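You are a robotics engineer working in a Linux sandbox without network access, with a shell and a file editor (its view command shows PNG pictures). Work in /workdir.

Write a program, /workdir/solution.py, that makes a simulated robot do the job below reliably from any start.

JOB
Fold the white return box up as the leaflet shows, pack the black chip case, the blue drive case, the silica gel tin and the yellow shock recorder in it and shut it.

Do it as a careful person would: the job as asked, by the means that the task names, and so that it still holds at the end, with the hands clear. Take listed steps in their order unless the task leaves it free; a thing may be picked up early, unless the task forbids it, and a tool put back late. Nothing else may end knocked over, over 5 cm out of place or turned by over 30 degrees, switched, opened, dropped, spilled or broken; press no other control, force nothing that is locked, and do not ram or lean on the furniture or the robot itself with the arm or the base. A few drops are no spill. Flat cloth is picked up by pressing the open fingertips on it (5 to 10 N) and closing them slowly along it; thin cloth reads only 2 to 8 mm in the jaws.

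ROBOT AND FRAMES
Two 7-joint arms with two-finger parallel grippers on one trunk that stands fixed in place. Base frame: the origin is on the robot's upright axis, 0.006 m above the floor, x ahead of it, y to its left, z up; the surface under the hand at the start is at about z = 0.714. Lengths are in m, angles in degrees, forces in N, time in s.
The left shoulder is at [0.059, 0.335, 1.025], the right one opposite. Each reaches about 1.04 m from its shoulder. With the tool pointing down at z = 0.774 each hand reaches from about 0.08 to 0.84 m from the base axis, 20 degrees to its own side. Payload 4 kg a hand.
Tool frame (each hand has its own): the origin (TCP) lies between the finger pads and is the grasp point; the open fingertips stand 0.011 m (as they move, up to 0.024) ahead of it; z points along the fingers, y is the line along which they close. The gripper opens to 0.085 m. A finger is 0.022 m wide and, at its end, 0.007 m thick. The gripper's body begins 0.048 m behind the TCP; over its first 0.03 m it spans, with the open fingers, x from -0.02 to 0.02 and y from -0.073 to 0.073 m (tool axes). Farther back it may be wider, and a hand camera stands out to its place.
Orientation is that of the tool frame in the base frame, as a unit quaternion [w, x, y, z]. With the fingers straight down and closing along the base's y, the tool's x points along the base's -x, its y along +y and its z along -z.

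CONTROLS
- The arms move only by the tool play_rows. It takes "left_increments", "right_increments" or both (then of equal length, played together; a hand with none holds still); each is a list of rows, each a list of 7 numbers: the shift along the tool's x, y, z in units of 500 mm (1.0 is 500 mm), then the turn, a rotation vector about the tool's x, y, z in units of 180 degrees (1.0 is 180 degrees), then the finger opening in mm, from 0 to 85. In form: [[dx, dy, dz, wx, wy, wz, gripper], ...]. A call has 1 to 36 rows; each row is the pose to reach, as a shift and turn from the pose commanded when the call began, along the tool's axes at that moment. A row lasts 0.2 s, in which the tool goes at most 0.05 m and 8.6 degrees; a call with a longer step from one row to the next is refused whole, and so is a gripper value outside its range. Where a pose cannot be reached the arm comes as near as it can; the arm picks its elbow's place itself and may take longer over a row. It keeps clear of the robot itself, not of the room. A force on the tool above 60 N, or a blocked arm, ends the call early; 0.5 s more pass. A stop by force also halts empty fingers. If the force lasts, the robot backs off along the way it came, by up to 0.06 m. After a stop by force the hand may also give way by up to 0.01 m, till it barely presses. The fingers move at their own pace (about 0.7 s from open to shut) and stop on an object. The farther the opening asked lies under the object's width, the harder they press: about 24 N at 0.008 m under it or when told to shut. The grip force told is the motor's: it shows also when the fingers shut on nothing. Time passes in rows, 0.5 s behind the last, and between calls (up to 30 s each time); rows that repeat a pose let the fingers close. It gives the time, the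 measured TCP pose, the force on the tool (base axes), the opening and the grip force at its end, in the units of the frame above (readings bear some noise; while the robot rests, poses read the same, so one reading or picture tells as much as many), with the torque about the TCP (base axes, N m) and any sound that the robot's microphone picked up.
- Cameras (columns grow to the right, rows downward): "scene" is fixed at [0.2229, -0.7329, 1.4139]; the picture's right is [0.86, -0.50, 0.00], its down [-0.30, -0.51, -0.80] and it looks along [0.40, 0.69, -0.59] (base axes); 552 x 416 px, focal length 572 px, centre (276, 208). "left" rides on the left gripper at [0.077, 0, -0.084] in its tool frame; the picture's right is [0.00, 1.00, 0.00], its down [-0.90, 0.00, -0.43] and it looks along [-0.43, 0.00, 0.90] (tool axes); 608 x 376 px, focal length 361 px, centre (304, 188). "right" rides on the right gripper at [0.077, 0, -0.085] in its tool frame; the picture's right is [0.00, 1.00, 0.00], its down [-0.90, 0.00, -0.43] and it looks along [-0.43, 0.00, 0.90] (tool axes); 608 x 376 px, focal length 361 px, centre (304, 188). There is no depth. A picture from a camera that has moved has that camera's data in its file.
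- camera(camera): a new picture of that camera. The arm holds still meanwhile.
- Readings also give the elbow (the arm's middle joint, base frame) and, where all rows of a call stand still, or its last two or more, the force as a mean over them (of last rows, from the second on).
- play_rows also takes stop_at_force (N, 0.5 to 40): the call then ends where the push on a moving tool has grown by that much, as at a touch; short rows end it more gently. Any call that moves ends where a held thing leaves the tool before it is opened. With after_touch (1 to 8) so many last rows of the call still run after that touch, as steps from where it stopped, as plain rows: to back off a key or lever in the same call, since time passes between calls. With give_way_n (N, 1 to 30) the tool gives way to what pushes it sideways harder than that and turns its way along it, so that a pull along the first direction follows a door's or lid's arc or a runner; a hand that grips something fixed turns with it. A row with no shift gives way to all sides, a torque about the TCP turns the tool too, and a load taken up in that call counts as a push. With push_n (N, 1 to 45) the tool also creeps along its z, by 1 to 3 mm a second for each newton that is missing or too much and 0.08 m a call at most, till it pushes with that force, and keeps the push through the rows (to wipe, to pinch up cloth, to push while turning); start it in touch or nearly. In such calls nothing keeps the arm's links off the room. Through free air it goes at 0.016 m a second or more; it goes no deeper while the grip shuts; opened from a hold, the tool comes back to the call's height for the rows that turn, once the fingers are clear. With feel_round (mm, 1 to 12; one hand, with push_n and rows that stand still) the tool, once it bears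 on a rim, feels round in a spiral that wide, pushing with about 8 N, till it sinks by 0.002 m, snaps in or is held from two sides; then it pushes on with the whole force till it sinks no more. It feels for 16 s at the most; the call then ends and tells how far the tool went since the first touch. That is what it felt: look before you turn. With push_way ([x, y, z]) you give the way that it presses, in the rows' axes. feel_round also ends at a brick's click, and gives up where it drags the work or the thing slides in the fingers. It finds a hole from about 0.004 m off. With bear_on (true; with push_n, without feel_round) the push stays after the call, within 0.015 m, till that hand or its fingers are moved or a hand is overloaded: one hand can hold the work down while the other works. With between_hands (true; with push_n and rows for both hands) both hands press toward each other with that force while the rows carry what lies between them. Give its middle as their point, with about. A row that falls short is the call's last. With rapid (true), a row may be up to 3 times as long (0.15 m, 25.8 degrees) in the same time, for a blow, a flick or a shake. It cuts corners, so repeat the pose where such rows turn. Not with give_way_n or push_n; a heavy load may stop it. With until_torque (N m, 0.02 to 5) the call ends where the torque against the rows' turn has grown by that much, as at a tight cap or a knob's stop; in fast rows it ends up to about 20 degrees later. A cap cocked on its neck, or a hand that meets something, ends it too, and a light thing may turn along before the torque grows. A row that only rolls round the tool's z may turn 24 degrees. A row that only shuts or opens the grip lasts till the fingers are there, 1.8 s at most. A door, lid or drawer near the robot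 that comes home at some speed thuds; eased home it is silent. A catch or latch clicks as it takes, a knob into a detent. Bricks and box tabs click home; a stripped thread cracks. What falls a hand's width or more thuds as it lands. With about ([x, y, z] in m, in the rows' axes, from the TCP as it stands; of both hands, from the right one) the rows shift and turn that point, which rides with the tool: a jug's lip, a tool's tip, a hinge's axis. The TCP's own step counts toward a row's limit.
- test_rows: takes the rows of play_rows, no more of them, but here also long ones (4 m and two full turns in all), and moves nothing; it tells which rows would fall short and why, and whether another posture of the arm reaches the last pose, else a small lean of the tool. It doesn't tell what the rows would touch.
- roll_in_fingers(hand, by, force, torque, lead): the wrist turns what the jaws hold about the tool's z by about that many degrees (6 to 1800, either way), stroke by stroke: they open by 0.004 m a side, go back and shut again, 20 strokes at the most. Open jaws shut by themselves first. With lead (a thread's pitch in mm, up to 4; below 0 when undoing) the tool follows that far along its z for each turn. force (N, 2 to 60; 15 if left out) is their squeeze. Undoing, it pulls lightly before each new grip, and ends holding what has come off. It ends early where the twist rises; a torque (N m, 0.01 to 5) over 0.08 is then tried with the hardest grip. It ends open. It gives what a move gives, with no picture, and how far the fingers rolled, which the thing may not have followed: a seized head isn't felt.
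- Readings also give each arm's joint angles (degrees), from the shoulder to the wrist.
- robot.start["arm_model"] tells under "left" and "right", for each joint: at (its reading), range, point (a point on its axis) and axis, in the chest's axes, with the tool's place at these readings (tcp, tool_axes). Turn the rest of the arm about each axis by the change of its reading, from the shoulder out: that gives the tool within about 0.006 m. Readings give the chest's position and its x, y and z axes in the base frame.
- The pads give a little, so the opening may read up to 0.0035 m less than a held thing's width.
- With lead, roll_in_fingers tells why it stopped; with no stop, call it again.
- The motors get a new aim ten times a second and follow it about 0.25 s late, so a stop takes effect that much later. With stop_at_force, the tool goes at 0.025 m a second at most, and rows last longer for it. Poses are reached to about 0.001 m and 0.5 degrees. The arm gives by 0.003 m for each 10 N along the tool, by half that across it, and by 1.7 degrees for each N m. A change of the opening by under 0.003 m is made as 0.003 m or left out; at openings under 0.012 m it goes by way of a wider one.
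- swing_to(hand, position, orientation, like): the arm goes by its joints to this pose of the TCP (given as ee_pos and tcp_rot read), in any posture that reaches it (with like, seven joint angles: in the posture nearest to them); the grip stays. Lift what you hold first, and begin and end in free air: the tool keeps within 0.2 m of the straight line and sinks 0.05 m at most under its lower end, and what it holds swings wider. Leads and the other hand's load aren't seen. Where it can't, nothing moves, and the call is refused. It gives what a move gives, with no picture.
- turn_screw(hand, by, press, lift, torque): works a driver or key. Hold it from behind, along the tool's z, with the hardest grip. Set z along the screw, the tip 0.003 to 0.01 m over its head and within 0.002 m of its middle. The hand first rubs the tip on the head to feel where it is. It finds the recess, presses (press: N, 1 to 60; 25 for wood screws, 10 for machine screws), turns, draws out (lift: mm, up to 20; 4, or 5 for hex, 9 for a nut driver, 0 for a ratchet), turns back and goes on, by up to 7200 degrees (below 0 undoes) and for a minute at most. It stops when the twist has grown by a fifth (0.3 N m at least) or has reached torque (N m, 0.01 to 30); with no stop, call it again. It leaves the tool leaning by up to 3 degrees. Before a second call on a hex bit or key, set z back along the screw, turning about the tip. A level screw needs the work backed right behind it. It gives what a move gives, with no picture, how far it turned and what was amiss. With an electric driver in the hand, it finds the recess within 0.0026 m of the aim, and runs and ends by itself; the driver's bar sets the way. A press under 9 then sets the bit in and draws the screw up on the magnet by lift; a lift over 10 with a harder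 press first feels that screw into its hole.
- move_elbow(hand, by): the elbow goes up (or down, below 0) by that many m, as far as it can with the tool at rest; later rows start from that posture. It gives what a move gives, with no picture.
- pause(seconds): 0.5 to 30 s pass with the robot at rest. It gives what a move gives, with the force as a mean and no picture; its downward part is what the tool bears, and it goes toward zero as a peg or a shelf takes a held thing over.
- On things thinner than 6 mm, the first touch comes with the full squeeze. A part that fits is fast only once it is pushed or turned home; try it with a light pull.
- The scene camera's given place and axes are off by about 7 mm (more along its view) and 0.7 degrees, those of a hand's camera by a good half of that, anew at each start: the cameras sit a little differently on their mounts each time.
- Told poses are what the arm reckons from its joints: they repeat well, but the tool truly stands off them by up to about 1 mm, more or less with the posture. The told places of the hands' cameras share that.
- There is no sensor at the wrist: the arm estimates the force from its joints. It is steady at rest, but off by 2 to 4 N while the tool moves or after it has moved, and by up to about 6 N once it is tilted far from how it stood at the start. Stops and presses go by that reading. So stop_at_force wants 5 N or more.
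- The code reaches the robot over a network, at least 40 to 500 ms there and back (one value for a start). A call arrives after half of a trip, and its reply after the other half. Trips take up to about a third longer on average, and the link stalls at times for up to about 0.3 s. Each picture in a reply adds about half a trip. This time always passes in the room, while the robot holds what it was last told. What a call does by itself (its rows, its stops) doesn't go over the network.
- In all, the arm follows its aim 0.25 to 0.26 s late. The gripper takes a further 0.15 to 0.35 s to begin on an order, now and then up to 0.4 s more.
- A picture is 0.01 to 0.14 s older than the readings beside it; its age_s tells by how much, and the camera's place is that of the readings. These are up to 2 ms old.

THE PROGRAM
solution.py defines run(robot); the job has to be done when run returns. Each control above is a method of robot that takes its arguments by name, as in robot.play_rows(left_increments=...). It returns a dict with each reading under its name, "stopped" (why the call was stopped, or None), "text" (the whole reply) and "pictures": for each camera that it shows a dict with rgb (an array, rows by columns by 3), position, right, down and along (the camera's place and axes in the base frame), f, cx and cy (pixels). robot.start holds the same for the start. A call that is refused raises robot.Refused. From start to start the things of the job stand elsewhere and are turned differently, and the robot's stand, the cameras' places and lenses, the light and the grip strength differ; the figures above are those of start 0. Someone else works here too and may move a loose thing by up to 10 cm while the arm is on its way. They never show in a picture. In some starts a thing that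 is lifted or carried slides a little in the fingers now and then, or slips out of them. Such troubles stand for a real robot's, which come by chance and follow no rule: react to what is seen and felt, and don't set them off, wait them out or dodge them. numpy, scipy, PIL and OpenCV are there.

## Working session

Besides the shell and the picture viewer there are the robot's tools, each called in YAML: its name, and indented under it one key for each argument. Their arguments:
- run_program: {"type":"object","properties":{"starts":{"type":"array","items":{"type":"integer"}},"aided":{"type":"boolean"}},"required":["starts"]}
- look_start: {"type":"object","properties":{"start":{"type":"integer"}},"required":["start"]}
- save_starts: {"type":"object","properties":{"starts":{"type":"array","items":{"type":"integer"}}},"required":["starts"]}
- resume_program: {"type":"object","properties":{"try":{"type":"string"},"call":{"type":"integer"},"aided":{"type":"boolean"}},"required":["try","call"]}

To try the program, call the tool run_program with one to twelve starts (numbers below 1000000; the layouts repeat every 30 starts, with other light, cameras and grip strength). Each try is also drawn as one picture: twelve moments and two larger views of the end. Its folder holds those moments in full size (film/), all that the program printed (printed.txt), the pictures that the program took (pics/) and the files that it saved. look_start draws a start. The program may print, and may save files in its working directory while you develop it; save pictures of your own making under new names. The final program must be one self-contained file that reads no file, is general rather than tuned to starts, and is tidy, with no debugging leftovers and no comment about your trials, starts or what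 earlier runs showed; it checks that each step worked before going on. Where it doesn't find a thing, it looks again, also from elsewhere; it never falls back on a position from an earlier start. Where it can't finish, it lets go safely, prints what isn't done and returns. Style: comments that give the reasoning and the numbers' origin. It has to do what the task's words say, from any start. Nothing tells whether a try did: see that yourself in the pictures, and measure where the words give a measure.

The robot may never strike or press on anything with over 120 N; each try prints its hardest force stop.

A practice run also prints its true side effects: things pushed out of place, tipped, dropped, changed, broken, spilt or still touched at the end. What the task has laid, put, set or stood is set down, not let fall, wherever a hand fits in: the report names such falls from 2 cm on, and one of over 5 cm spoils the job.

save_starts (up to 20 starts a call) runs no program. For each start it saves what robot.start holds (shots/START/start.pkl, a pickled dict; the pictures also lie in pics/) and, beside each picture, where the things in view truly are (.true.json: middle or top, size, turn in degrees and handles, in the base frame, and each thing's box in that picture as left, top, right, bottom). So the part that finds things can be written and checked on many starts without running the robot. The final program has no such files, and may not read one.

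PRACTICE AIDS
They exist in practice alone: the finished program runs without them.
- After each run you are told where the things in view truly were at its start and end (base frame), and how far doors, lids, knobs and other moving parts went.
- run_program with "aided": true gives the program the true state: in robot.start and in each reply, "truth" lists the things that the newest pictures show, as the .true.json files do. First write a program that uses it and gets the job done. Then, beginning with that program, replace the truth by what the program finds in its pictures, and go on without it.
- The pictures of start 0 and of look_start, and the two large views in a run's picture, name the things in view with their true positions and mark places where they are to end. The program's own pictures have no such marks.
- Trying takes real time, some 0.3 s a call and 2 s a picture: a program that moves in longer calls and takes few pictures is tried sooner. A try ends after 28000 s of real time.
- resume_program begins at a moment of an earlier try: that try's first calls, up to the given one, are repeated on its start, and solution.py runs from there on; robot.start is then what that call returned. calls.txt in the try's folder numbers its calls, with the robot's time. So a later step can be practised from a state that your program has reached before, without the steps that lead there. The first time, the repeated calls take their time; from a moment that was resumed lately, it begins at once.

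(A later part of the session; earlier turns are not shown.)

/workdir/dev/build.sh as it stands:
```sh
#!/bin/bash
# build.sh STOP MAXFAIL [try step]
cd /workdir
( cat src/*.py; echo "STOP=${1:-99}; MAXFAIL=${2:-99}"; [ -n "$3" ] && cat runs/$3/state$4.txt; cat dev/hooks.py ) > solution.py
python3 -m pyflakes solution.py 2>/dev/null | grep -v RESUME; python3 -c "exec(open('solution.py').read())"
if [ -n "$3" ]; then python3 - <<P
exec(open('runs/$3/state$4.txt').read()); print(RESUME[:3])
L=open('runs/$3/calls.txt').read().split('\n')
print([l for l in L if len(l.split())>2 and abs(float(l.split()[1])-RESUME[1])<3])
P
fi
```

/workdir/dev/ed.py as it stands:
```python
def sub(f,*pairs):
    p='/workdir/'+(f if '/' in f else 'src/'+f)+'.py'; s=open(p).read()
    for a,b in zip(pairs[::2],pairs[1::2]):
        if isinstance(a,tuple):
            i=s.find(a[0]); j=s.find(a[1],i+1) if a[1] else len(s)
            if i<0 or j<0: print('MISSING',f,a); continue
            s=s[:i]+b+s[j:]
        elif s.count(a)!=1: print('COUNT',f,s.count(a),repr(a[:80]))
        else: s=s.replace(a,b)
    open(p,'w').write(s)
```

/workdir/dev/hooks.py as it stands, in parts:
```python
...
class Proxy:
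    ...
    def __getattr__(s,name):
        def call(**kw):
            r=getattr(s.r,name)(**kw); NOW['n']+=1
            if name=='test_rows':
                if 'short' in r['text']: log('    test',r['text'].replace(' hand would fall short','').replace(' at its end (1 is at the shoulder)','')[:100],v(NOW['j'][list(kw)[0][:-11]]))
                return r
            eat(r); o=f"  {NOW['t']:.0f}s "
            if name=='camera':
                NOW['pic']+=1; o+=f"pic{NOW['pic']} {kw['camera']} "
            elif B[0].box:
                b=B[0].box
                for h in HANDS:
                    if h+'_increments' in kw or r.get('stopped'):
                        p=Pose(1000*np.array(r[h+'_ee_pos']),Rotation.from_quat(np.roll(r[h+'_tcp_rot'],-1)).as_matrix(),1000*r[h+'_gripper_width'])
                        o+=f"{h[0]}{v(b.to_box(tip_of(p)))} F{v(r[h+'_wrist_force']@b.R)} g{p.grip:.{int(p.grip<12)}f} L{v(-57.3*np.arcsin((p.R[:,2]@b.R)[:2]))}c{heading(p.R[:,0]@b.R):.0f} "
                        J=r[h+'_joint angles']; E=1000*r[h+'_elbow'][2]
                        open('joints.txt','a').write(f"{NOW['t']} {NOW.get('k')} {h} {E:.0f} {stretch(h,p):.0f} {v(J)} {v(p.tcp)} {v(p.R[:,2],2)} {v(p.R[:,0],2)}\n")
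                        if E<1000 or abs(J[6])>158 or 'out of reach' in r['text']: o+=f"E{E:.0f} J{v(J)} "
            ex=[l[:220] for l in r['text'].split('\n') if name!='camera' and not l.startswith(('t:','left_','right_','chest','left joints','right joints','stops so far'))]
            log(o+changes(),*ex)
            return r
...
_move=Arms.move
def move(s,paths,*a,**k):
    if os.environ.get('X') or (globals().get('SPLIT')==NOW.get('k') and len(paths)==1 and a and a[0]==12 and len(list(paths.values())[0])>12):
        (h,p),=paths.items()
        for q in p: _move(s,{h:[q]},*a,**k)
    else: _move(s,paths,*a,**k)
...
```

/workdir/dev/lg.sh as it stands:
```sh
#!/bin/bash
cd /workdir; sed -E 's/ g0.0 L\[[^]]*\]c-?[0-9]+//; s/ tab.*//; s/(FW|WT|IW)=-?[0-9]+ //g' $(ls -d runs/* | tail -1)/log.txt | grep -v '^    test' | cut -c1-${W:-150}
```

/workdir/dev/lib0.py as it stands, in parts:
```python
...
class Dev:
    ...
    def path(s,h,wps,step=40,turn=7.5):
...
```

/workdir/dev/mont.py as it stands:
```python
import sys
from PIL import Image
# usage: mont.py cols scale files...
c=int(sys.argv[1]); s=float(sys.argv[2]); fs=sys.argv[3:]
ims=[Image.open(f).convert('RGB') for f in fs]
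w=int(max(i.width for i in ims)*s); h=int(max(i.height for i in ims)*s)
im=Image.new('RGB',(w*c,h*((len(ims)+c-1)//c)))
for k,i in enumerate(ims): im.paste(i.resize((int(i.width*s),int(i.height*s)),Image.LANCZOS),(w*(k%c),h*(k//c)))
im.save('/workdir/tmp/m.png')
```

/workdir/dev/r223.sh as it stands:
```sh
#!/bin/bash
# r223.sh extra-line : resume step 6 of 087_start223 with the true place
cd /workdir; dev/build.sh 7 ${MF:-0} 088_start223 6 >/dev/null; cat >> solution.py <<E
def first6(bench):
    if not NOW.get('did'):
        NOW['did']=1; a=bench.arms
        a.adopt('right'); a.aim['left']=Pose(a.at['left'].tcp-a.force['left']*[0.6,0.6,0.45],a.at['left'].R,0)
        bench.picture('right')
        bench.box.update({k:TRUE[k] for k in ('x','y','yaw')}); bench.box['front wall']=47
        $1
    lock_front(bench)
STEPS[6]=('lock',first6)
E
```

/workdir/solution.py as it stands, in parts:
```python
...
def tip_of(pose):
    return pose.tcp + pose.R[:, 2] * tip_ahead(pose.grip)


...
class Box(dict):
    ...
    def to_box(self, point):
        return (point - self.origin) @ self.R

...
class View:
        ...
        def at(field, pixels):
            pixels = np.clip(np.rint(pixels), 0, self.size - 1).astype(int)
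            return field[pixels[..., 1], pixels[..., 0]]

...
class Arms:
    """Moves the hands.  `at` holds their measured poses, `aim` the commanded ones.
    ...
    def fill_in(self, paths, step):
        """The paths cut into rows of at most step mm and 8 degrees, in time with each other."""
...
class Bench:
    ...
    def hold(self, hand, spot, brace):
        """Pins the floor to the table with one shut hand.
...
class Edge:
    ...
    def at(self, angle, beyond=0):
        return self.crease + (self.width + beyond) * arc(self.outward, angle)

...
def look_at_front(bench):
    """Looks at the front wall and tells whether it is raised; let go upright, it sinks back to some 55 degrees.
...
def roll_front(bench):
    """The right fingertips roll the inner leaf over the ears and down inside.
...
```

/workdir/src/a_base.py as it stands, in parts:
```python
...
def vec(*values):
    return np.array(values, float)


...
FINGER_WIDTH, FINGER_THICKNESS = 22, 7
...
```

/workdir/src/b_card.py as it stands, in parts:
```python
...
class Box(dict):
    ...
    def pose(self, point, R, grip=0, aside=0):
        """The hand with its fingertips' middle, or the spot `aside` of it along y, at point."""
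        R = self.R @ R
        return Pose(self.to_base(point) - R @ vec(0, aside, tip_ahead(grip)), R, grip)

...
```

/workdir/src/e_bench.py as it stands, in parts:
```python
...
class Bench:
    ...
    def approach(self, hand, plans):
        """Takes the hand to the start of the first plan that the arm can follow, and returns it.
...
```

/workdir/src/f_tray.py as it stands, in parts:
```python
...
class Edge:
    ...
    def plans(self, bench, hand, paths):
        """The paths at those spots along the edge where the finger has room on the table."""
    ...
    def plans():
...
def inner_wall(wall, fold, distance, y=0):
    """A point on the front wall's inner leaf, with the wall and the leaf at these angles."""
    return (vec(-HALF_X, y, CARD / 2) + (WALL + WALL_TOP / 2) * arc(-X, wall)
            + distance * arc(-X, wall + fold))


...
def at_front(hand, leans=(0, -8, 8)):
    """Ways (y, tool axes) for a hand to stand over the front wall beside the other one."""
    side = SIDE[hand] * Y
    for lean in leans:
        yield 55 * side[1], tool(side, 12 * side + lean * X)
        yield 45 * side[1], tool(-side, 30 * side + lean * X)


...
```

```bash
cd /workdir && sed -n 1,75p src/b_card.py; grep -n "def pose" -A14 src/b_card.py
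```

```text
# ------------------------------------------------------------------- the card
# Creases and outlines of the flat blank, measured in pictures of it.

CARD = 3.0
HALF_X, HALF_Y = 86.5, 101.5        # the floor's creases
WALL, BACK_WALL = 51.0, 52.0        # heights of the walls
EAR_X = 83.3                        # the ears' creases
WALL_TOP, INNER_WALL = 7.0, 48.5    # the front wall's top strip and inner leaf
LID, WING_Y, FLAP = 162.5, 97.0, 42.3
TAB_Y = (38, 74)                    # where the inner wall's tabs and their slots are
SLOT_X = (-81.8, -77.2)
FRONT_EDGE = HALF_X + WALL + WALL_TOP + INNER_WALL
LID_X = HALF_X + BACK_WALL

Panel = namedtuple('Panel', 'parent crease outward outline')


def flat_points(points):
    return np.array([(x, y, 0) for x, y in points], float)


def rectangle(xs, ys):
    return flat_points([(xs[0], ys[0]), (xs[1], ys[0]), (xs[1], ys[1]), (xs[0], ys[1])])


def make_panels():
    def strip(parent, near, length, half_width, far_half_width):
        far = near + np.sign(near) * length
        return Panel(parent, near * X, np.sign(near) * X, flat_points(
            [(near, half_width), (far, far_half_width), (far, -far_half_width), (near, -half_width)]))

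    panels = {
        'floor': Panel(None, None, None, rectangle((-HALF_X, HALF_X), (-HALF_Y, HALF_Y))),
        'front wall': strip('floor', -HALF_X, WALL, 103, 103),
        'wall top': strip('front wall', -HALF_X - WALL, WALL_TOP, 98.8, 98.8),
        'inner wall': strip('wall top', INNER_WALL - FRONT_EDGE, INNER_WALL, 98.8, 96),
        'back wall': strip('floor', HALF_X, BACK_WALL, HALF_Y, HALF_Y),
        'lid': strip('back wall', LID_X, LID, WING_Y, WING_Y),
        'flap': strip('lid', LID_X + LID, FLAP, 91.8, 80),
    }
    side = rectangle((-EAR_X, EAR_X), (HALF_Y, HALF_Y + WALL))
    ear = flat_points([(EAR_X, 104.7), (142.2, 104.7), (142.2, 140.6), (122, 150.6), (EAR_X, 150.6)])
    wing = flat_points([(144.3, WING_Y), (147.8, 108), (165, 125), (191, 139.5), (277.4, 139.5),
                        (294.4, WING_Y)])
    for hand, k in SIDE.items():
        panels[hand + ' side'] = Panel('floor', k * HALF_Y * Y, k * Y, side * [1, k, 1])
        for end, j in ((' front ear', -1), (' back ear', 1)):
            panels[hand + end] = Panel(hand + ' side', j * EAR_X * X, j * X, ear * [j, k, 1])
        panels[hand + ' wing'] = Panel('lid', k * WING_Y * Y, k * Y, wing * [1, k, 1])
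    return panels


PANELS = make_panels()
CREASES = list(PANELS)[1:]


def sides_of(outline):
    """Both ends and the outward normal of each side of a convex outline."""
    ends = np.roll(outline, -1, 0)
    normals = unit(np.cross(ends - outline, Z))
    normals *= np.sign(normals[0] @ (outline[0] - outline.mean(0)))
    return outline, ends, normals


def make_rim(name):
    """Points round a panel, and the crease that each lies on, if any.

    They come in threes: on the inner face, on the outer face and on the cut between them.
    A point is four vectors: its place, the ways along and across the edge, its face's normal.
    """
    creases = [n for n, p in PANELS.items() if p.parent and name in (n, p.parent)]
    sides = list(zip(*sides_of(PANELS[name].outline)))
    if name == 'floor':
        sides += [(a, b, -out) for k in (1, -1)
                  for a, b, out in zip(*sides_of(rectangle(SLOT_X, TAB_Y) * [1, k, 1]))]
122:    def pose(self, point, R, grip=0, aside=0):
123-        """The hand with its fingertips' middle, or the spot `aside` of it along y, at point."""
124-        R = self.R @ R
125-        return Pose(self.to_base(point) - R @ vec(0, aside, tip_ahead(grip)), R, grip)
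126-
127-    def frames(self):
128-        """For each panel, the turn and shift from the flat blank to the base frame."""
129-        frames = {'floor': (self.R, self.origin)}
130-        for name, panel in list(PANELS.items())[1:]:
131-            R, shift = frames[panel.parent]
132-            fold = turn(np.cross(panel.outward, Z), self[name])
133-            pivot = panel.crease + CARD / 2 * Z
134-            frames[name] = R @ fold, shift + R @ (pivot - fold @ pivot)
135-        return frames
136-
```

```bash
cd /workdir && cat >> dev/hooks.py <<'E'
_move2=Arms.move
def move2(s,paths,*a,**k):
    if globals().get('CHUNK') and len(paths)==1 and len(list(paths.values())[0])>20:
        (h,p),=s.fill_in(paths,a[0]).items(); n=0
        for c in CHUNK: _move(s,{h:p[n:n+c]},50); n+=c
        raise SystemExit
    else: _move2(s,paths,*a,**k)
Arms.move=move2
E
dev/r223.sh "pass"; echo "CHUNK=[14,3,3,3,3,3,3,3,3]" >> solution.py
```

```text
(no output)
```

resume_program:
  try: "087_start223"
  call: 168
  aided: true

```text
start 223: the program ran to its end; ended at 429 s after 13 calls; force stops 0; side effects: rb box is still touched; rb box inner is still touched; picture: runs/094_start223/film.png
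truly, at the start (base frame, m): white return box middle [0.502, -0.002, 0.719], turned -29.0 degrees; black chip case middle [0.652, -0.205, 0.726], turned -30.0 degrees; white return box inside top [0.503, -0.001, 0.721], turned -29.0 degrees; blue drive case middle [0.705, -0.131, 0.726], turned -58.0 degrees; silica gel tin middle [0.762, -0.054, 0.726], turned -61.0 degrees; yellow shock recorder middle [0.811, 0.036, 0.727], turned -49.0 degrees; white return box right front ear middle [0.56, -0.162, 0.719], turned to -0.0 degrees (shut 90.0, open 0.0); white return box inner wall middle [0.421, -0.151, 0.719], turned to -0.0 degrees (shut 90.0, open 0.0); white return box wall top middle [0.435, -0.126, 0.719], turned to -0.0 degrees (shut 90.0, open 0.0); white return box front wall middle [0.449, -0.101, 0.719], turned to -0.0 degrees (shut 90.0, open 0.0); white return box left back ear middle [0.445, 0.157, 0.719], turned to 0.0 degrees (shut 90.0, open 0.0); white return box left lid wing middle [0.507, 0.249, 0.719], turned to 0.0 degrees (shut 90.0, open 0.0); white return box right side middle [0.614, -0.063, 0.719], turned to 0.0 degrees (shut 90.0, open 0.0); white return box back wall middle [0.556, 0.096, 0.719], turned to -0.0 degrees (shut 90.0, open 0.0); white return box lid middle [0.608, 0.19, 0.719], turned to -0.0 degrees (shut 90.0, open 0.0); white return box left front ear middle [0.337, -0.04, 0.719], turned to -0.0 degrees (shut 90.0, open 0.0)
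truly, at the end (base frame, m): white return box middle [0.477, 0.008, 0.719], turned -31.0 degrees; black chip case middle [0.652, -0.205, 0.726], turned -30.0 degrees; white return box inside top [0.478, 0.009, 0.721], turned -31.0 degrees; blue drive case middle [0.705, -0.131, 0.726], turned -58.0 degrees; silica gel tin middle [0.762, -0.054, 0.726], turned -61.0 degrees; white return box left back ear middle [0.456, 0.114, 0.744], turned to 95.6 degrees (shut 90.0, open 0.0); white return box inner wall middle [0.41, -0.104, 0.774], turned to 61.4 degrees (shut 90.0, open 0.0); white return box back wall middle [0.535, 0.104, 0.719], turned to 0.0 degrees (shut 90.0, open 0.0); white return box left side middle [0.391, 0.06, 0.745], turned to 91.6 degrees (shut 90.0, open 0.0); white return box right front ear middle [0.496, -0.099, 0.744], turned to 91.6 degrees (shut 90.0, open 0.0); white return box right back ear middle [0.581, 0.04, 0.744], turned to 94.8 degrees (shut 90.0, open 0.0); white return box front wall middle [0.422, -0.086, 0.732], turned to 30.0 degrees (shut 90.0, open 0.0); white return box right side middle [0.564, -0.044, 0.745], turned to 91.9 degrees (shut 90.0, open 0.0); white return box left front ear middle [0.374, -0.027, 0.744], turned to 91.0 degrees (shut 90.0, open 0.0); white return box lid middle [0.589, 0.196, 0.719], turned to -0.0 degrees (shut 90.0, open 0.0); white return box left lid wing middle [0.491, 0.259, 0.719], turned to -0.0 degrees (shut 90.0, open 0.0)
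truly, parts that move: white return box right front ear turns from 90 (shut) to 0 (open) degrees: -0 at the start, -0 to 91.6 on the way, 91.6 at the end; white return box inner wall turns from 90 (shut) to 0 (open) degrees: -0 at the start, -0 to 61.8 on the way, 61.4 at the end; white return box wall top turns from 90 (shut) to 0 (open) degrees: -0 at the start, -0 to 11.9 on the way, 10.7 at the end; white return box front wall turns from 90 (shut) to 0 (open) degrees: -0 at the start, -0 to 41.8 on the way, 30 at the end; white return box left back ear turns from 90 (shut) to 0 (open) degrees: 0 at the start, 0 to 95.7 on the way, 95.6 at the end; white return box left lid wing turns from 90 (shut) to 0 (open) degrees: 0 at the start, 0 to 0 on the way, -0 at the end; white return box right side turns from 90 (shut) to 0 (open) degrees: 0 at the start, 0 to 91.9 on the way, 91.9 at the end; white return box back wall turns from 90 (shut) to 0 (open) degrees: -0 at the start, -0 to -0 on the way, 0 at the end
```

```bash
cd /workdir && sed -E 's/ g0.0 L\[[^]]*\]c-?[0-9]+//; s/(FW|WT|IW)=-?[0-9]+ //g' $(ls -d runs/* | tail -1)/log.txt | cut -c1-150
```

```text
== 6 lock t=360.4
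  360s pic1 right x=477 y=9 yaw=59 LBE=96 LS=92 RBE=95 RS=92 LFE=91 RFE=92  | [41.8 2.3 22.7] tab[-149.8 87.7]
    test right: row 6, 7, 8, 9, 10, 11, 12, 13, 14, 15, 16, 17, 18, 19, 20, 21, 22, 23, 24, 25, 26, 27, 28, 2 [-22 60 -61 88 24 74 110]
  415s r[-173 -45 112] F[-0 2 1]  | [41.8 2.3 22.7] tab[-149.8 87.7]
  418s r[-162 -45 90] F[-0 2 1]  | [41.8 2.3 22.7] tab[-149.8 87.7]
  420s r[-161 -45 85] F[-2 2 5]  | [40.4 2.6 25.0] tab[-149.8 87.1]
  421s r[-159 -45 81] F[-3 2 6]  | [31.2 7.6 37.5] tab[-147.8 82.3]
  422s r[-157 -45 76] F[-5 1 5]  | [23.7 11.3 47.3] tab[-145.8 77.1]
  424s r[-154 -45 71] F[-4 2 7]  | [17.6 11.9 58.4] tab[-143.1 71.8]
  425s r[-150 -45 72] F[-3 2 4]  | [19.7 11.8 60.6] tab[-138.6 73.8]
  426s r[-146 -45 75] F[-4 1 5]  | [23.0 11.5 60.6] tab[-134.6 76.7]
  428s r[-140 -45 78] F[-3 0 2]  | [26.4 11.1 61.8] tab[-129.4 79.3]
  429s r[-137 -45 81] F[-3 1 4]  | [30.0 10.7 61.4] tab[-125.2 81.9]
STOP 428.8
```

```bash
cd /workdir && python3 - <<'E'
import sys; sys.path.insert(0,'dev')
from ed import sub
sub('f_tray', """    # Creases yield with time: at 10 mm a second a stiff wall keeps up with its softer leaf.
    bench.arms.move({'right': bench.approach('right', plans())[0]}, 2)
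    if np.linalg""", """    bench.arms.move({'right': bench.approach('right', plans())[0]}, 12)
    if np.linalg""")
sub('f_tray', """        points = [inner_wall(*stage) for stage in stages]
        for y, R in at_front('right', leans):
            yield [[box.pose(point + y * Y, R, 0, FINGER_THICKNESS * np.sign(R[0, 1]))
                    for point in [points[0] + vec(-20, 0, 45)] + points]]
""", """        # They come down clear of the card and meet it rising: sinking, they would drag its edge down.
        points = [inner_wall(*stages[0]) + vec(-22, 0, z) for z in (45, -4)] + [inner_wall(*stage) for stage in stages]
        for y, R in at_front('right', leans):
            yield [[box.pose(point + y * Y, R, 0, FINGER_THICKNESS * np.sign(R[0, 1])) for point in points]]
""")
E
dev/r223.sh "pass"
```

```text
(no output)
```

resume_program:
  try: "087_start223"
  call: 168
  aided: true

```text
start 223: the program ran to its end; ended at 496 s after 48 calls; force stops 0; side effects: none; picture: runs/095_start223/film.png
truly, at the start (base frame, m): white return box middle [0.502, -0.002, 0.719], turned -29.0 degrees; black chip case middle [0.652, -0.205, 0.726], turned -30.0 degrees; white return box inside top [0.503, -0.001, 0.721], turned -29.0 degrees; blue drive case middle [0.705, -0.131, 0.726], turned -58.0 degrees; silica gel tin middle [0.762, -0.054, 0.726], turned -61.0 degrees; yellow shock recorder middle [0.811, 0.036, 0.727], turned -49.0 degrees; white return box right front ear middle [0.56, -0.162, 0.719], turned to -0.0 degrees (shut 90.0, open 0.0); white return box inner wall middle [0.421, -0.151, 0.719], turned to -0.0 degrees (shut 90.0, open 0.0); white return box wall top middle [0.435, -0.126, 0.719], turned to -0.0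 degrees (shut 90.0, open 0.0); white return box front wall middle [0.449, -0.101, 0.719], turned to -0.0 degrees (shut 90.0, open 0.0); white return box left back ear middle [0.445, 0.157, 0.719], turned to 0.0 degrees (shut 90.0, open 0.0); white return box left lid wing middle [0.507, 0.249, 0.719], turned to 0.0 degrees (shut 90.0, open 0.0); white return box right side middle [0.614, -0.063, 0.719], turned to 0.0 degrees (shut 90.0, open 0.0); white return box back wall middle [0.556, 0.096, 0.719], turned to -0.0 degrees (shut 90.0, open 0.0); white return box lid middle [0.608, 0.19, 0.719], turned to -0.0 degrees (shut 90.0, open 0.0); white return box left front ear middle [0.337, -0.04, 0.719], turned to -0.0 degrees (shut 90.0, open 0.0)
truly, at the end (base frame, m): white return box middle [0.474, 0.01, 0.719], turned -31.0 degrees; black chip case middle [0.652, -0.205, 0.726], turned -30.0 degrees; white return box inside top [0.475, 0.012, 0.721], turned -31.0 degrees; blue drive case middle [0.705, -0.131, 0.726], turned -58.0 degrees; silica gel tin middle [0.762, -0.054, 0.726], turned -61.0 degrees; white return box left side middle [0.388, 0.062, 0.745], turned to 91.4 degrees (shut 90.0, open 0.0); white return box left back ear middle [0.454, 0.117, 0.744], turned to 95.3 degrees (shut 90.0, open 0.0); white return box wall top middle [0.432, -0.061, 0.77], turned to 91.6 degrees (shut 90.0, open 0.0); white return box inner wall middle [0.434, -0.058, 0.745], turned to 87.6 degrees (shut 90.0, open 0.0); white return box front wall middle [0.43, -0.064, 0.745], turned to 89.5 degrees (shut 90.0, open 0.0); white return box right back ear middle [0.578, 0.043, 0.744], turned to 94.4 degrees (shut 90.0, open 0.0); white return box back wall middle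 [0.532, 0.107, 0.719], turned to -0.1 degrees (shut 90.0, open 0.0); white return box right side middle [0.561, -0.041, 0.745], turned to 91.5 degrees (shut 90.0, open 0.0); white return box lid middle [0.587, 0.199, 0.719], turned to 0.1 degrees (shut 90.0, open 0.0); white return box left lid wing middle [0.488, 0.262, 0.719], turned to 0.0 degrees (shut 90.0, open 0.0); white return box right lid wing middle [0.689, 0.142, 0.719], turned to 0.1 degrees (shut 90.0, open 0.0)
truly, parts that move: white return box right front ear turns from 90 (shut) to 0 (open) degrees: -0 at the start, -0 to 91.6 on the way, 89.6 at the end; white return box inner wall turns from 90 (shut) to 0 (open) degrees: -0 at the start, -0 to 109.8 on the way, 87.6 at the end; white return box wall top turns from 90 (shut) to 0 (open) degrees: -0 at the start, -0 to 96.8 on the way, 91.6 at the end; white return box front wall turns from 90 (shut) to 0 (open) degrees: -0 at the start, -0 to 90.5 on the way, 89.5 at the end; white return box left back ear turns from 90 (shut) to 0 (open) degrees: 0 at the start, 0 to 95.7 on the way, 95.3 at the end; white return box left lid wing turns from 90 (shut) to 0 (open) degrees: 0 at the start, 0 to 0 on the way, 0 at the end; white return box right side turns from 90 (shut) to 0 (open) degrees: 0 at the start, 0 to 91.9 on the way, 91.5 at the end; white return box back wall turns from 90 (shut) to 0 (open) degrees: -0 at the start, -0.1 to -0 on the way, -0.1 at the end
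```

```bash
cd /workdir && dev/lg.sh
```

```text
== 6 lock t=360.4
  360s pic1 right x=477 y=9 yaw=59 LBE=96 LS=92 RBE=95 RS=92 LFE=91 RFE=92  | [41.8 2.3 22.7]
  415s r[-174 -45 113] F[-0 2 1] g18 L[0 -30]c90  | [41.8 2.3 22.7]
  423s r[-56 -45 33] F[3 1 5] RFE=90  | [88.3 96.0 47.7]
  424s l[33 17 13] F[0 2 2] x=475 y=7  | [88.4 96.8 45.6]
  428s l[189 182 218] F[-1 -1 1] y=4  | [88.3 96.7 43.1]
  434s l[-75 55 74] F[0 1 3] g85 L[-0 12]c90 x=472 y=2  | [88.2 96.6 41.3]
  436s l[-76 55 21] F[-1 1 1] g85 L[0 12]c90  | [88.2 96.6 40.7]
  441s l[-81 54 20] F[4 2 16] g21 L[-1 12]c90 x=475 y=8  | [88.8 93.0 68.0]
  443s l[-81 54 20] F[3 3 14] g21 L[-1 12]c90  | [88.8 91.7 69.9]
  445s r[-83 -45 80] F[1 0 -0] g44 L[-0 -30]c90  | [88.8 89.3 73.4]
  447s r[-82 -45 13] F[0 2 3] g44 L[0 -30]c90  | [88.7 88.0 75.4]
  449s l[-83 56 13] F[-2 1 1] g9.2 L[0 11]c90 r[-82 -44 13] F[1 2 4] g9.2 L[0 -30]c90 y=11  | [90.0 70.5 109.8]
  450s l[-83 56 13] F[-2 0 3] g9.2 L[0 12]c90  | [90.0 70.5 109.7]
  451s r[-82 -44 13] F[-0 3 4] g9.2 L[0 -30]c90  | [90.0 70.5 109.7]
  452s r[-82 -44 12] F[-0 3 5] g9.2 L[0 -30]c90  | [90.0 70.5 109.7]
  455s r[-83 -45 14] F[0 2 0] g44 L[0 -30]c90  | [90.0 70.6 109.6]
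  456s r[-83 -45 81] F[1 2 -1] g44 L[0 -30]c90  | [90.0 70.6 109.5]
  460s r[-84 -55 100] F[-0 0 -0]  | [90.0 70.7 109.5]
  461s r[-83 -54 65] F[0 -0 -0]  | [90.0 70.7 109.5]
  463s r[-82 -55 56] F[-4 3 12]  | [90.1 70.8 109.4]
  464s r[-82 -56 56] F[1 -0 12]  | [89.9 71.6 108.6]
  465s l[-83 56 12] F[-2 1 1] g9.2 L[-0 12]c90  | [89.9 72.0 108.2]
  466s l[-83 56 12] F[-3 1 0] g9.2 L[0 12]c90  | [89.9 72.4 107.8]
  468s r[-82 -56 56] F[-5 4 34]  | [90.3 72.8 107.4]
  469s r[-82 -56 55] F[-2 0 37]  | [90.2 73.7 106.6]
  470s r[-82 -56 55] F[-1 1 40]  | [90.1 75.0 105.3]
  471s l[-83 55 12] F[-1 -0 1] g9.2 L[0 12]c90  | [90.0 77.0 103.4]
  474s l[-83 56 11] F[-2 -1 -3] g9.2 L[0 12]c90  | [90.0 85.0 95.6]
  476s l[-83 56 11] F[-1 -1 2] g9.2 L[0 12]c90  | [90.1 87.0 93.5]
  478s l[-83 56 12] F[-1 1 2] g11.1 L[0 12]c90  | [90.1 91.2 88.4]
  480s l[-83 56 12] F[-2 -0 2] g30 L[0 12]c90  | [90.1 91.3 87.9]
  481s r[-81 -56 54] F[-2 0 44]  | [90.5 91.5 87.7]
  483s l[-83 70 83] F[-1 0 3] g30 L[-0 12]c90  | [90.5 91.6 87.6]
  486s r[-82 -55 100] F[1 0 -1]  | [89.5 91.6 87.6]
  489s r[-244 -80 218] F[1 1 -1]  | [89.5 91.6 87.6]
  495s l[14 49 179] F[-0 -1 1] g85 L[13 29]c-122  | [89.5 91.6 87.6]
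  495s pic2 left  | [89.5 91.6 87.6]
  LOOK True sup 0.88 err [0.9 -0.1 -0.2 0.1] 0.2s
STOP 495.2
```

```bash
cd /workdir && dev/r223.sh "bench.box.update({k:TRUE[k] for k in ('z','front wall','wall top','inner wall')})"
```

```text
(no output)
```

resume_program:
  try: "087_start235"
  call: 157
  aided: true

```text
start 235: the program ran to its end; ended at 386 s after 5 calls; force stops 2, the hardest at 65 N; side effects: rb box is still touched; rb box inner is still touched; picture: runs/096_start235/film.png
truly, at the start (base frame, m): white return box middle [0.47, 0.092, 0.723], turned -65.0 degrees; black chip case middle [0.416, -0.175, 0.73], turned -61.0 degrees; white return box inside top [0.472, 0.093, 0.724], turned -65.0 degrees; blue drive case middle [0.503, -0.124, 0.73], turned 20.0 degrees; silica gel tin middle [0.647, -0.091, 0.73], turned 100.0 degrees; yellow shock recorder middle [0.743, -0.01, 0.73], turned -72.0 degrees; white return box back wall middle [0.572, 0.14, 0.723], turned to -0.0 degrees (shut 90.0, open 0.0); white return box left back ear middle [0.517, 0.254, 0.723], turned to 0.0 degrees (shut 90.0, open 0.0); white return box left side middle [0.416, 0.207, 0.723], turned to 0.0 degrees (shut 90.0, open 0.0); white return box lid middle [0.669, 0.185, 0.723], turned to 0.0 degrees (shut 90.0, open 0.0); white return box left lid wing middle [0.622, 0.293, 0.723], turned to 0.0 degrees (shut 90.0, open 0.0); white return box right back ear middle [0.626, 0.025, 0.723], turned to 0.0 degrees (shut 90.0, open 0.0); white return box right side middle [0.525, -0.023, 0.723], turned to 0.0 degrees (shut 90.0, open 0.0); white return box front wall middle [0.369, 0.044, 0.723], turned to -0.0 degrees (shut 90.0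, open 0.0); white return box left front ear middle [0.314, 0.159, 0.723], turned to -0.0 degrees (shut 90.0, open 0.0); white return box right front ear middle [0.423, -0.071, 0.723], turned to -0.0 degrees (shut 90.0, open 0.0)
truly, at the end (base frame, m): white return box middle [0.477, 0.106, 0.723], turned -64.0 degrees; black chip case middle [0.416, -0.175, 0.73], turned -61.0 degrees; white return box inside top [0.478, 0.106, 0.724], turned -64.0 degrees; blue drive case middle [0.503, -0.124, 0.73], turned 20.0 degrees; silica gel tin middle [0.647, -0.091, 0.73], turned 100.0 degrees; yellow shock recorder middle [0.743, -0.01, 0.73], turned -72.0 degrees; white return box inner wall middle [0.423, 0.08, 0.791], turned to 31.9 degrees (shut 90.0, open 0.0); white return box wall top middle [0.401, 0.069, 0.777], turned to 30.7 degrees (shut 90.0, open 0.0); white return box left back ear middle [0.519, 0.206, 0.747], turned to 92.3 degrees (shut 90.0, open 0.0); white return box left side middle [0.433, 0.196, 0.748], turned to 91.5 degrees (shut 90.0, open 0.0); white return box front wall middle [0.399, 0.068, 0.748], turned to 90.7 degrees (shut 90.0, open 0.0); white return box back wall middle [0.578, 0.155, 0.723], turned to 0.0 degrees (shut 90.0, open 0.0); white return box right side middle [0.521, 0.015, 0.748], turned to 91.6 degrees (shut 90.0, open 0.0); white return box right back ear middle [0.581, 0.076, 0.747], turned to 94.1 degrees (shut 90.0, open 0.0); white return box lid middle [0.674, 0.201, 0.723], turned to -0.0 degrees (shut 90.0, open 0.0); white return box left lid wing middle [0.626, 0.308, 0.723], turned to 0.0 degrees (shut 90.0, open 0.0)
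truly, parts that move: white return box back wall turns from 90 (shut) to 0 (open) degrees: -0 at the start, -0 to 0.1 on the way, 0 at the end; white return box left back ear turns from 90 (shut) to 0 (open) degrees: 0 at the start, 0 to 92.8 on the way, 92.3 at the end; white return box left side turns from 90 (shut) to 0 (open) degrees: 0 at the start, 0 to 91.9 on the way, 91.5 at the end; white return box lid turns from 90 (shut) to 0 (open) degrees: 0 at the start, -0.1 to 0 on the way, -0 at the end; white return box left lid wing turns from 90 (shut) to 0 (open) degrees: 0 at the start, 0 to 0 on the way, 0 at the end; white return box right back ear turns from 90 (shut) to 0 (open) degrees: 0 at the start, 0 to 94.6 on the way, 94.1 at the end; white return box right side turns from 90 (shut) to 0 (open) degrees: 0 at the start, 0 to 91.9 on the way, 91.6 at the end; white return box front wall turns from 90 (shut) to 0 (open) degrees: -0 at the start, -0 to 90.8 on the way, 90.7 at the end
```

```bash
cd /workdir && dev/lg.sh | head -20
```

```text
== 6 lock t=360.4
  360s pic1 right x=476 y=104 yaw=25 LBE=92 LS=92 RBE=94 LFE=90 RS=92 RFE=92  | [49.1 1.4 18.8]
  379s r[-176 -45 113] F[1 1 -0]  | [49.1 1.4 18.8]
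  386s l[27 11 7] F[-1 1 5] r[-64 -44 76] F[-4 -1 4] g3.2 L[2 -30]c90 y=106 LFE=99 RFE=99  | [90.8 31.2 31.8]
FAILED first6 stopped in row 33 (right hand): the force on the tool passed its limit at 65 N (the readings are from after the stop); the commanded pos
STOP 386.1
```

```bash
cd /workdir && ls runs/096_start235/film | tail -5; python3 - <<'E'
from PIL import Image
import glob
fs=sorted(glob.glob('/workdir/runs/096_start235/film/*.png'))
print([ (f.split('/')[-1],Image.open(f).size) for f in fs[-4:]])
E
python3 dev/mont.py 2 1 $(ls runs/096_start235/film/*.png | tail -2)
```

```text
07_361s.png
08_386s.png
09_386s.png
10_386s.png
11_386s.png
[('08_386s.png', (640, 400)), ('09_386s.png', (640, 400)), ('10_386s.png', (640, 400)), ('11_386s.png', (640, 400))]
```

View /workdir/tmp/m.png

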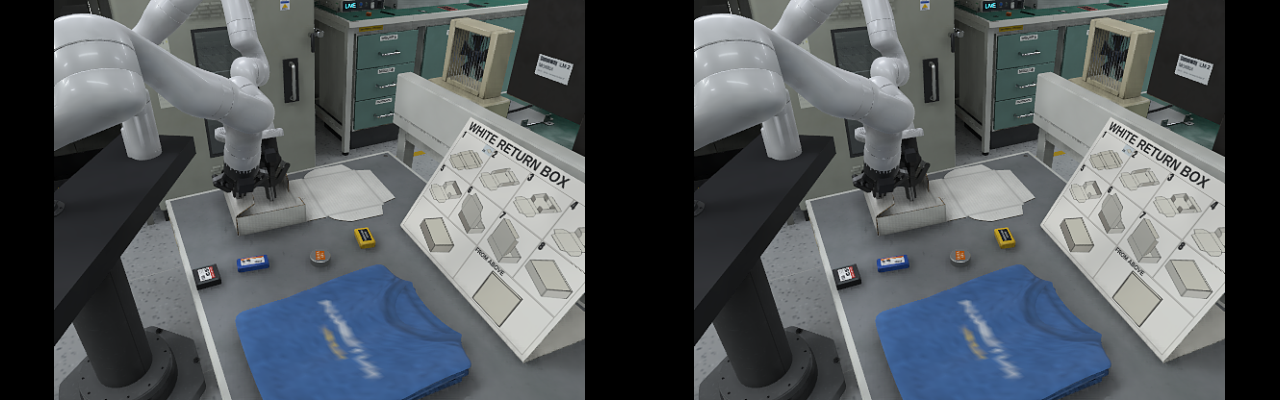

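```bash
cd /workdir && sed -i "s/if h+'_increments' in kw or r.get('stopped'):/if h+'_increments' in kw or r.get('stopped') or globals().get('BOTH'):/" dev/hooks.py && dev/r223.sh "bench.box.update({k:TRUE[k] for k in ('z','front wall','wall top','inner wall')})"; echo "BOTH=1; CHUNK=[18,3,3,1,1,1,1,1,1,1,1,1]" >> solution.py; cat >> solution.py <<'E'
_run=run
def run(robot):
    _run(robot)
    for c in ('left','right'): robot.camera(camera=c)
E
```

```text
(no output)
```

resume_program:
  try: "087_start235"
  call: 157
  aided: true

```text
start 235: the program ran to its end; ended at 395 s after 18 calls; force stops 0; side effects: rb box is still touched; rb box inner is still touched; picture: runs/097_start235/film.png
truly, at the start (base frame, m): white return box middle [0.47, 0.092, 0.723], turned -65.0 degrees; black chip case middle [0.416, -0.175, 0.73], turned -61.0 degrees; white return box inside top [0.472, 0.093, 0.724], turned -65.0 degrees; blue drive case middle [0.503, -0.124, 0.73], turned 20.0 degrees; silica gel tin middle [0.647, -0.091, 0.73], turned 100.0 degrees; yellow shock recorder middle [0.743, -0.01, 0.73], turned -72.0 degrees; white return box back wall middle [0.572, 0.14, 0.723], turned to -0.0 degrees (shut 90.0, open 0.0); white return box left back ear middle [0.517, 0.254, 0.723], turned to 0.0 degrees (shut 90.0, open 0.0); white return box left side middle [0.416, 0.207, 0.723], turned to 0.0 degrees (shut 90.0, open 0.0); white return box lid middle [0.669, 0.185, 0.723], turned to 0.0 degrees (shut 90.0, open 0.0); white return box left lid wing middle [0.622, 0.293, 0.723], turned to 0.0 degrees (shut 90.0, open 0.0); white return box right back ear middle [0.626, 0.025, 0.723], turned to 0.0 degrees (shut 90.0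, open 0.0); white return box right side middle [0.525, -0.023, 0.723], turned to 0.0 degrees (shut 90.0, open 0.0); white return box front wall middle [0.369, 0.044, 0.723], turned to -0.0 degrees (shut 90.0, open 0.0); white return box left front ear middle [0.314, 0.159, 0.723], turned to -0.0 degrees (shut 90.0, open 0.0); white return box right front ear middle [0.423, -0.071, 0.723], turned to -0.0 degrees (shut 90.0, open 0.0)
truly, at the end (base frame, m): white return box middle [0.475, 0.105, 0.723], turned -65.0 degrees; black chip case middle [0.416, -0.175, 0.73], turned -61.0 degrees; white return box inside top [0.477, 0.105, 0.724], turned -65.0 degrees; blue drive case middle [0.503, -0.124, 0.73], turned 20.0 degrees; silica gel tin middle [0.647, -0.091, 0.73], turned 100.0 degrees; yellow shock recorder middle [0.743, -0.01, 0.73], turned -72.0 degrees; white return box inner wall middle [0.423, 0.08, 0.762], turned to 37.9 degrees (shut 90.0, open 0.0); white return box wall top middle [0.401, 0.069, 0.774], turned to 81.3 degrees (shut 90.0, open 0.0); white return box front wall middle [0.397, 0.068, 0.748], turned to 90.6 degrees (shut 90.0, open 0.0); white return box left back ear middle [0.519, 0.205, 0.747], turned to 92.3 degrees (shut 90.0, open 0.0); white return box right side middle [0.519, 0.013, 0.748], turned to 91.5 degrees (shut 90.0, open 0.0); white return box left side middle [0.432, 0.196, 0.748], turned to 91.5 degrees (shut 90.0, open 0.0); white return box back wall middle [0.577, 0.153, 0.723], turned to 0.0 degrees (shut 90.0, open 0.0); white return box right back ear middle [0.58, 0.074, 0.747], turned to 94.1 degrees (shut 90.0, open 0.0); white return box lid middle [0.674, 0.198, 0.723], turned to -0.0 degrees (shut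 90.0, open 0.0); white return box left lid wing middle [0.627, 0.305, 0.723], turned to 0.0 degrees (shut 90.0, open 0.0)
truly, parts that move: white return box back wall turns from 90 (shut) to 0 (open) degrees: -0 at the start, -0 to -0 on the way, 0 at the end; white return box left back ear turns from 90 (shut) to 0 (open) degrees: 0 at the start, 0 to 92.3 on the way, 92.3 at the end; white return box left side turns from 90 (shut) to 0 (open) degrees: 0 at the start, 0 to 91.9 on the way, 91.5 at the end; white return box lid turns from 90 (shut) to 0 (open) degrees: 0 at the start, 0 to 0 on the way, -0 at the end; white return box left lid wing turns from 90 (shut) to 0 (open) degrees: 0 at the start, 0 to 0 on the way, 0 at the end; white return box right back ear turns from 90 (shut) to 0 (open) degrees: 0 at the start, 0 to 94.1 on the way, 94.1 at the end; white return box right side turns from 90 (shut) to 0 (open) degrees: 0 at the start, 0 to 91.9 on the way, 91.5 at the end; white return box front wall turns from 90 (shut) to 0 (open) degrees: -0 at the start, -0 to 91.2 on the way, 90.6 at the end
```

```bash
cd /workdir && d=$(ls -d runs/* | tail -1); sed -E 's/(FW|WT|IW)=-?[0-9]+ //g; s/ tab.*//' $d/log.txt | cut -c1-170; python3 dev/mont.py 2 1 $(ls $d/pics/*.png | tail -2)
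```

```text
== 6 lock t=360.4
  360s pic1 right x=476 y=104 yaw=25 LBE=92 LS=92 RBE=94 LFE=90 RS=92 RFE=92  | [49.1 1.4 18.8]
    test right: row 6, 7, 8, 9, 10, 11, 12, 13, 14, 15, 16, 17, 18, 19, 20, 21, 22, 23, 24, 25, 26, 27, 28, 2 [-30 72 -78 93 24 51 82]
  379s l[26 11 6] F[6 2 34] g0.0 L[-2 25]c-90 r[-176 -45 113] F[1 0 0] g0.0 L[0 -30]c90  | [49.1 1.4 18.8]
  383s l[26 11 6] F[6 2 34] g0.0 L[-2 25]c-90 r[-83 -44 70] F[-5 -0 10] g0.0 L[0 -30]c90  | [90.6 13.5 34.6]
  384s l[26 11 6] F[7 1 34] g0.0 L[-2 25]c-90 r[-80 -44 68] F[-9 -2 23] g0.0 L[0 -30]c90 LFE=99 RFE=99  | [90.8 23.2 34.0]
  386s l[25 11 7] F[7 2 35] g0.0 L[-2 25]c-89 r[-73 -43 73] F[-8 1 2] g0.0 L[1 -30]c90 LFE=109 RFE=109  | [91.2 24.9 31.7]
  387s l[26 11 6] F[7 2 35] g0.0 L[-2 25]c-89 r[-65 -43 78] F[-9 2 3] g0.0 L[1 -30]c90 LFE=107 RFE=107  | [91.1 24.3 32.9]
  388s l[26 11 6] F[7 1 34] g0.0 L[-2 25]c-89 r[-65 -43 77] F[-14 -0 10] g0.0 L[1 -30]c90  | [91.1 24.3 32.9]
  389s l[26 11 6] F[8 2 34] g0.0 L[-2 25]c-89 r[-65 -43 77] F[-18 -3 19] g0.0 L[2 -30]c90  | [91.2 24.6 32.9]
  390s l[26 11 6] F[8 1 34] g0.0 L[-1 25]c-89 r[-64 -43 76] F[-22 -3 26] g0.0 L[2 -30]c90  | [91.2 26.1 32.3]
  390s l[26 11 7] F[9 1 33] g0.0 L[-1 25]c-89 r[-64 -43 76] F[-25 -5 33] g0.0 L[2 -30]c90  | [91.1 27.6 31.4]
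  391s l[26 11 6] F[10 2 33] g0.0 L[-1 25]c-90 r[-63 -43 76] F[-27 -6 41] g0.0 L[2 -30]c90  | [91.1 30.1 29.7]
  392s l[26 11 7] F[10 1 32] g0.0 L[-0 25]c-90 r[-62 -43 75] F[-28 -7 48] g0.0 L[2 -30]c90 LFE=100 RFE=100  | [90.8 33.6 28.0]
  393s l[26 11 6] F[6 2 34] g0.0 L[-2 25]c-89 r[-51 -44 49] F[0 1 4] g0.0 L[0 -30]c90 LFE=96 RFE=96  | [90.7 74.9 37.9]
  394s l[26 11 6] F[6 1 34] g0.0 L[-2 25]c-89 r[-52 -44 45] F[-0 2 4] g0.0 L[0 -30]c90  | [90.7 81.1 37.9]
STOP 394.0
```

View /workdir/tmp/m.png

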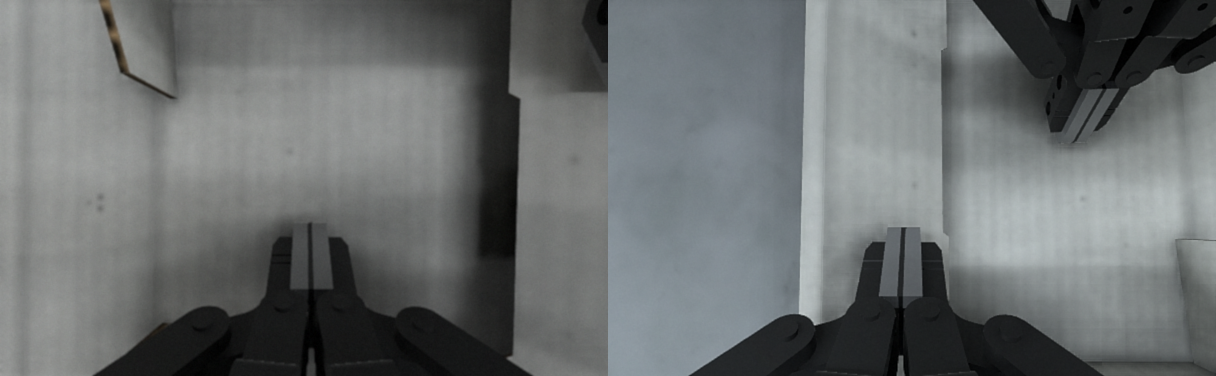

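```bash
cd /workdir && python3 - <<'E'
import sys; sys.path.insert(0,'dev')
from ed import sub
sub('f_tray', """            look_at_front(bench)
            bench.hold('left', vec(40, 10, 0), -X)
        roll_front(bench)
""", """            look_at_front(bench)
        # Where the box has slid under the holding hand, the leaf's edge would catch on its knuckles.
        if not bench.holder or bench.box.to_box(tip_of(bench.arms.at['left']))[0] < BEHIND_LEAF[0] - 7:
            bench.hold('left', BEHIND_LEAF, -X)
            look_at_front(bench)
        roll_front(bench)
""")
sub('f_tray', """    bench.hold('left', vec(40, 10, 0), -X)
    if look_at_front""", """    bench.hold('left', BEHIND_LEAF, -X)
    if look_at_front""")
sub('f_tray', """def leaf_angle(box):
""", """# ------------------------------------------------------------- the front wall

BEHIND_LEAF = vec(40, 10, 0)    # where a hand fits between the inner leaf's sweep and the back ears


def leaf_angle(box):
""")
E
dev/r223.sh "bench.box.update({k:TRUE[k] for k in ('z','front wall','wall top','inner wall')}); bench.mounts={h:np.zeros(6) for h in HANDS}; Bench.locate=lambda s,*a:(s.box.update({k:TRUE[k] for k in ('x','y','yaw','front wall','wall top','inner wall')}),1)[1]"; echo "BOTH=0" >> solution.py
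```

```text
(no output)
```

resume_program:
  try: "087_start235"
  call: 157
  aided: true

```text
start 235: the program ran to its end; ended at 471 s after 52 calls; force stops 0; side effects: none; picture: runs/098_start235/film.png
truly, at the start (base frame, m): white return box middle [0.47, 0.092, 0.723], turned -65.0 degrees; black chip case middle [0.416, -0.175, 0.73], turned -61.0 degrees; white return box inside top [0.472, 0.093, 0.724], turned -65.0 degrees; blue drive case middle [0.503, -0.124, 0.73], turned 20.0 degrees; silica gel tin middle [0.647, -0.091, 0.73], turned 100.0 degrees; yellow shock recorder middle [0.743, -0.01, 0.73], turned -72.0 degrees; white return box back wall middle [0.572, 0.14, 0.723], turned to -0.0 degrees (shut 90.0, open 0.0); white return box left back ear middle [0.517, 0.254, 0.723], turned to 0.0 degrees (shut 90.0, open 0.0); white return box left side middle [0.416, 0.207, 0.723], turned to 0.0 degrees (shut 90.0, open 0.0); white return box lid middle [0.669, 0.185, 0.723], turned to 0.0 degrees (shut 90.0, open 0.0); white return box left lid wing middle [0.622, 0.293, 0.723], turned to 0.0 degrees (shut 90.0, open 0.0); white return box right back ear middle [0.626, 0.025, 0.723], turned to 0.0 degrees (shut 90.0, open 0.0); white return box right side middle [0.525, -0.023, 0.723], turned to 0.0 degrees (shut 90.0, open 0.0); white return box front wall middle [0.369, 0.044, 0.723], turned to -0.0 degrees (shut 90.0, open 0.0); white return box left front ear middle [0.314, 0.159, 0.723], turned to -0.0 degrees (shut 90.0, open 0.0); white return box right front ear middle [0.423, -0.071, 0.723], turned to -0.0 degrees (shut 90.0, open 0.0)
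truly, at the end (base frame, m): white return box middle [0.466, 0.106, 0.723], turned -65.0 degrees; black chip case middle [0.416, -0.175, 0.73], turned -61.0 degrees; white return box inside top [0.467, 0.107, 0.724], turned -65.0 degrees; blue drive case middle [0.503, -0.124, 0.73], turned 20.0 degrees; silica gel tin middle [0.647, -0.091, 0.73], turned 100.0 degrees; yellow shock recorder middle [0.743, -0.01, 0.73], turned -72.0 degrees; white return box left side middle [0.422, 0.197, 0.748], turned to 91.5 degrees (shut 90.0, open 0.0); white return box wall top middle [0.39, 0.07, 0.774], turned to 90.3 degrees (shut 90.0, open 0.0); white return box left back ear middle [0.509, 0.206, 0.747], turned to 92.1 degrees (shut 90.0, open 0.0); white return box inner wall middle [0.394, 0.072, 0.749], turned to 88.9 degrees (shut 90.0, open 0.0); white return box front wall middle [0.387, 0.069, 0.748], turned to 89.4 degrees (shut 90.0, open 0.0); white return box right back ear middle [0.57, 0.075, 0.747], turned to 93.9 degrees (shut 90.0, open 0.0); white return box back wall middle [0.567, 0.154, 0.723], turned to -0.0 degrees (shut 90.0, open 0.0); white return box right side middle [0.509, 0.015, 0.748], turned to 91.5 degrees (shut 90.0, open 0.0); white return box lid middle [0.664, 0.2, 0.723], turned to -0.0 degrees (shut 90.0, open 0.0); white return box left lid wing middle [0.616, 0.307, 0.723], turned to 0.1 degrees (shut 90.0, open 0.0)
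truly, parts that move: white return box back wall turns from 90 (shut) to 0 (open) degrees: -0 at the start, -0.2 to -0 on the way, -0 at the end; white return box left back ear turns from 90 (shut) to 0 (open) degrees: 0 at the start, 0 to 92.3 on the way, 92.1 at the end; white return box left side turns from 90 (shut) to 0 (open) degrees: 0 at the start, 0 to 91.9 on the way, 91.5 at the end; white return box lid turns from 90 (shut) to 0 (open) degrees: 0 at the start, 0 to 0 on the way, -0 at the end; white return box left lid wing turns from 90 (shut) to 0 (open) degrees: 0 at the start, 0 to 0.1 on the way, 0.1 at the end; white return box right back ear turns from 90 (shut) to 0 (open) degrees: 0 at the start, 0 to 94.1 on the way, 93.9 at the end; white return box right side turns from 90 (shut) to 0 (open) degrees: 0 at the start, 0 to 91.9 on the way, 91.5 at the end; white return box front wall turns from 90 (shut) to 0 (open) degrees: -0 at the start, -0 to 90.5 on the way, 89.4 at the end
```

```bash
cd /workdir && dev/lg.sh | head -24; dev/lg.sh | tail -3
```

```text
== 6 lock t=360.4
  360s pic1 right x=476 y=104 yaw=25 LBE=92 LS=92 RBE=94 LFE=90 RS=92 RFE=92  | [49.1 1.4 18.8]
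  379s r[-159 -209 229] F[1 2 0] g85 L[-8 -18]c65  | [49.1 1.4 18.8]
  380s l[17 16 10] F[-2 -1 0] x=468  | [48.6 1.4 18.8]
  384s l[55 253 217] F[-0 -1 -1]  | [48.6 1.4 18.8]
  388s l[40 10 18] F[-3 -1 0]  | [48.6 1.4 18.8]
  389s l[40 11 7] F[-4 3 17]  | [48.6 1.4 18.8]
  391s l[40 11 6] F[-1 4 30]  | [48.6 1.4 18.8]
  392s l[40 11 7] F[2 1 34]  | [48.6 1.4 18.8]
  393s l[40 11 7] F[3 1 37]  | [48.6 1.4 18.8]
  395s r[-54 -127 172] F[0 0 -1] g85 L[-5 -50]c100  | [48.6 1.4 18.8]
  395s pic2 right  | [48.6 1.4 18.8]
  PARTS
  399s r[-175 -45 113] F[1 0 -1]  | [48.6 1.4 18.8]
  407s r[-55 -45 33] F[3 1 2] RFE=90  | [86.4 71.8 72.5]
  409s l[47 8 15] F[-2 -1 1] x=465  | [86.2 71.7 70.9]
  413s l[62 248 219] F[-1 -2 -1] x=463 y=102  | [85.9 71.7 69.4]
  420s l[-76 56 74] F[-1 -1 -1] g85 L[-0 12]c90 x=458 y=100  | [85.3 71.0 66.6]
  422s l[-76 54 21] F[-0 -1 -0] g85 L[0 12]c90  | [85.3 70.9 66.4]
  428s l[-84 55 13] F[-1 0 2] g11.5 L[0 12]c90 r[-58 -44 30] F[0 1 -1] x=465 y=106  | [89.7 69.7 107.3]
  429s r[-58 -45 31] F[0 1 -1]  | [89.7 69.7 107.3]
  430s l[-83 55 13] F[-0 0 -0] g11.5 L[0 12]c90  | [89.7 69.7 107.0]
  431s l[-83 55 13] F[-1 -0 1] g9.4 L[0 12]c90 x=467  | [90.0 69.4 110.7]
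  435s r[-83 -54 101] F[1 1 1]  | [90.0 69.1 110.9]
  471s l[0 53 178] F[-2 -2 -0] g85 L[0 33]c-90  | [89.4 90.3 88.9]
  471s pic3 left  | [89.4 90.3 88.9]
STOP 470.9
```

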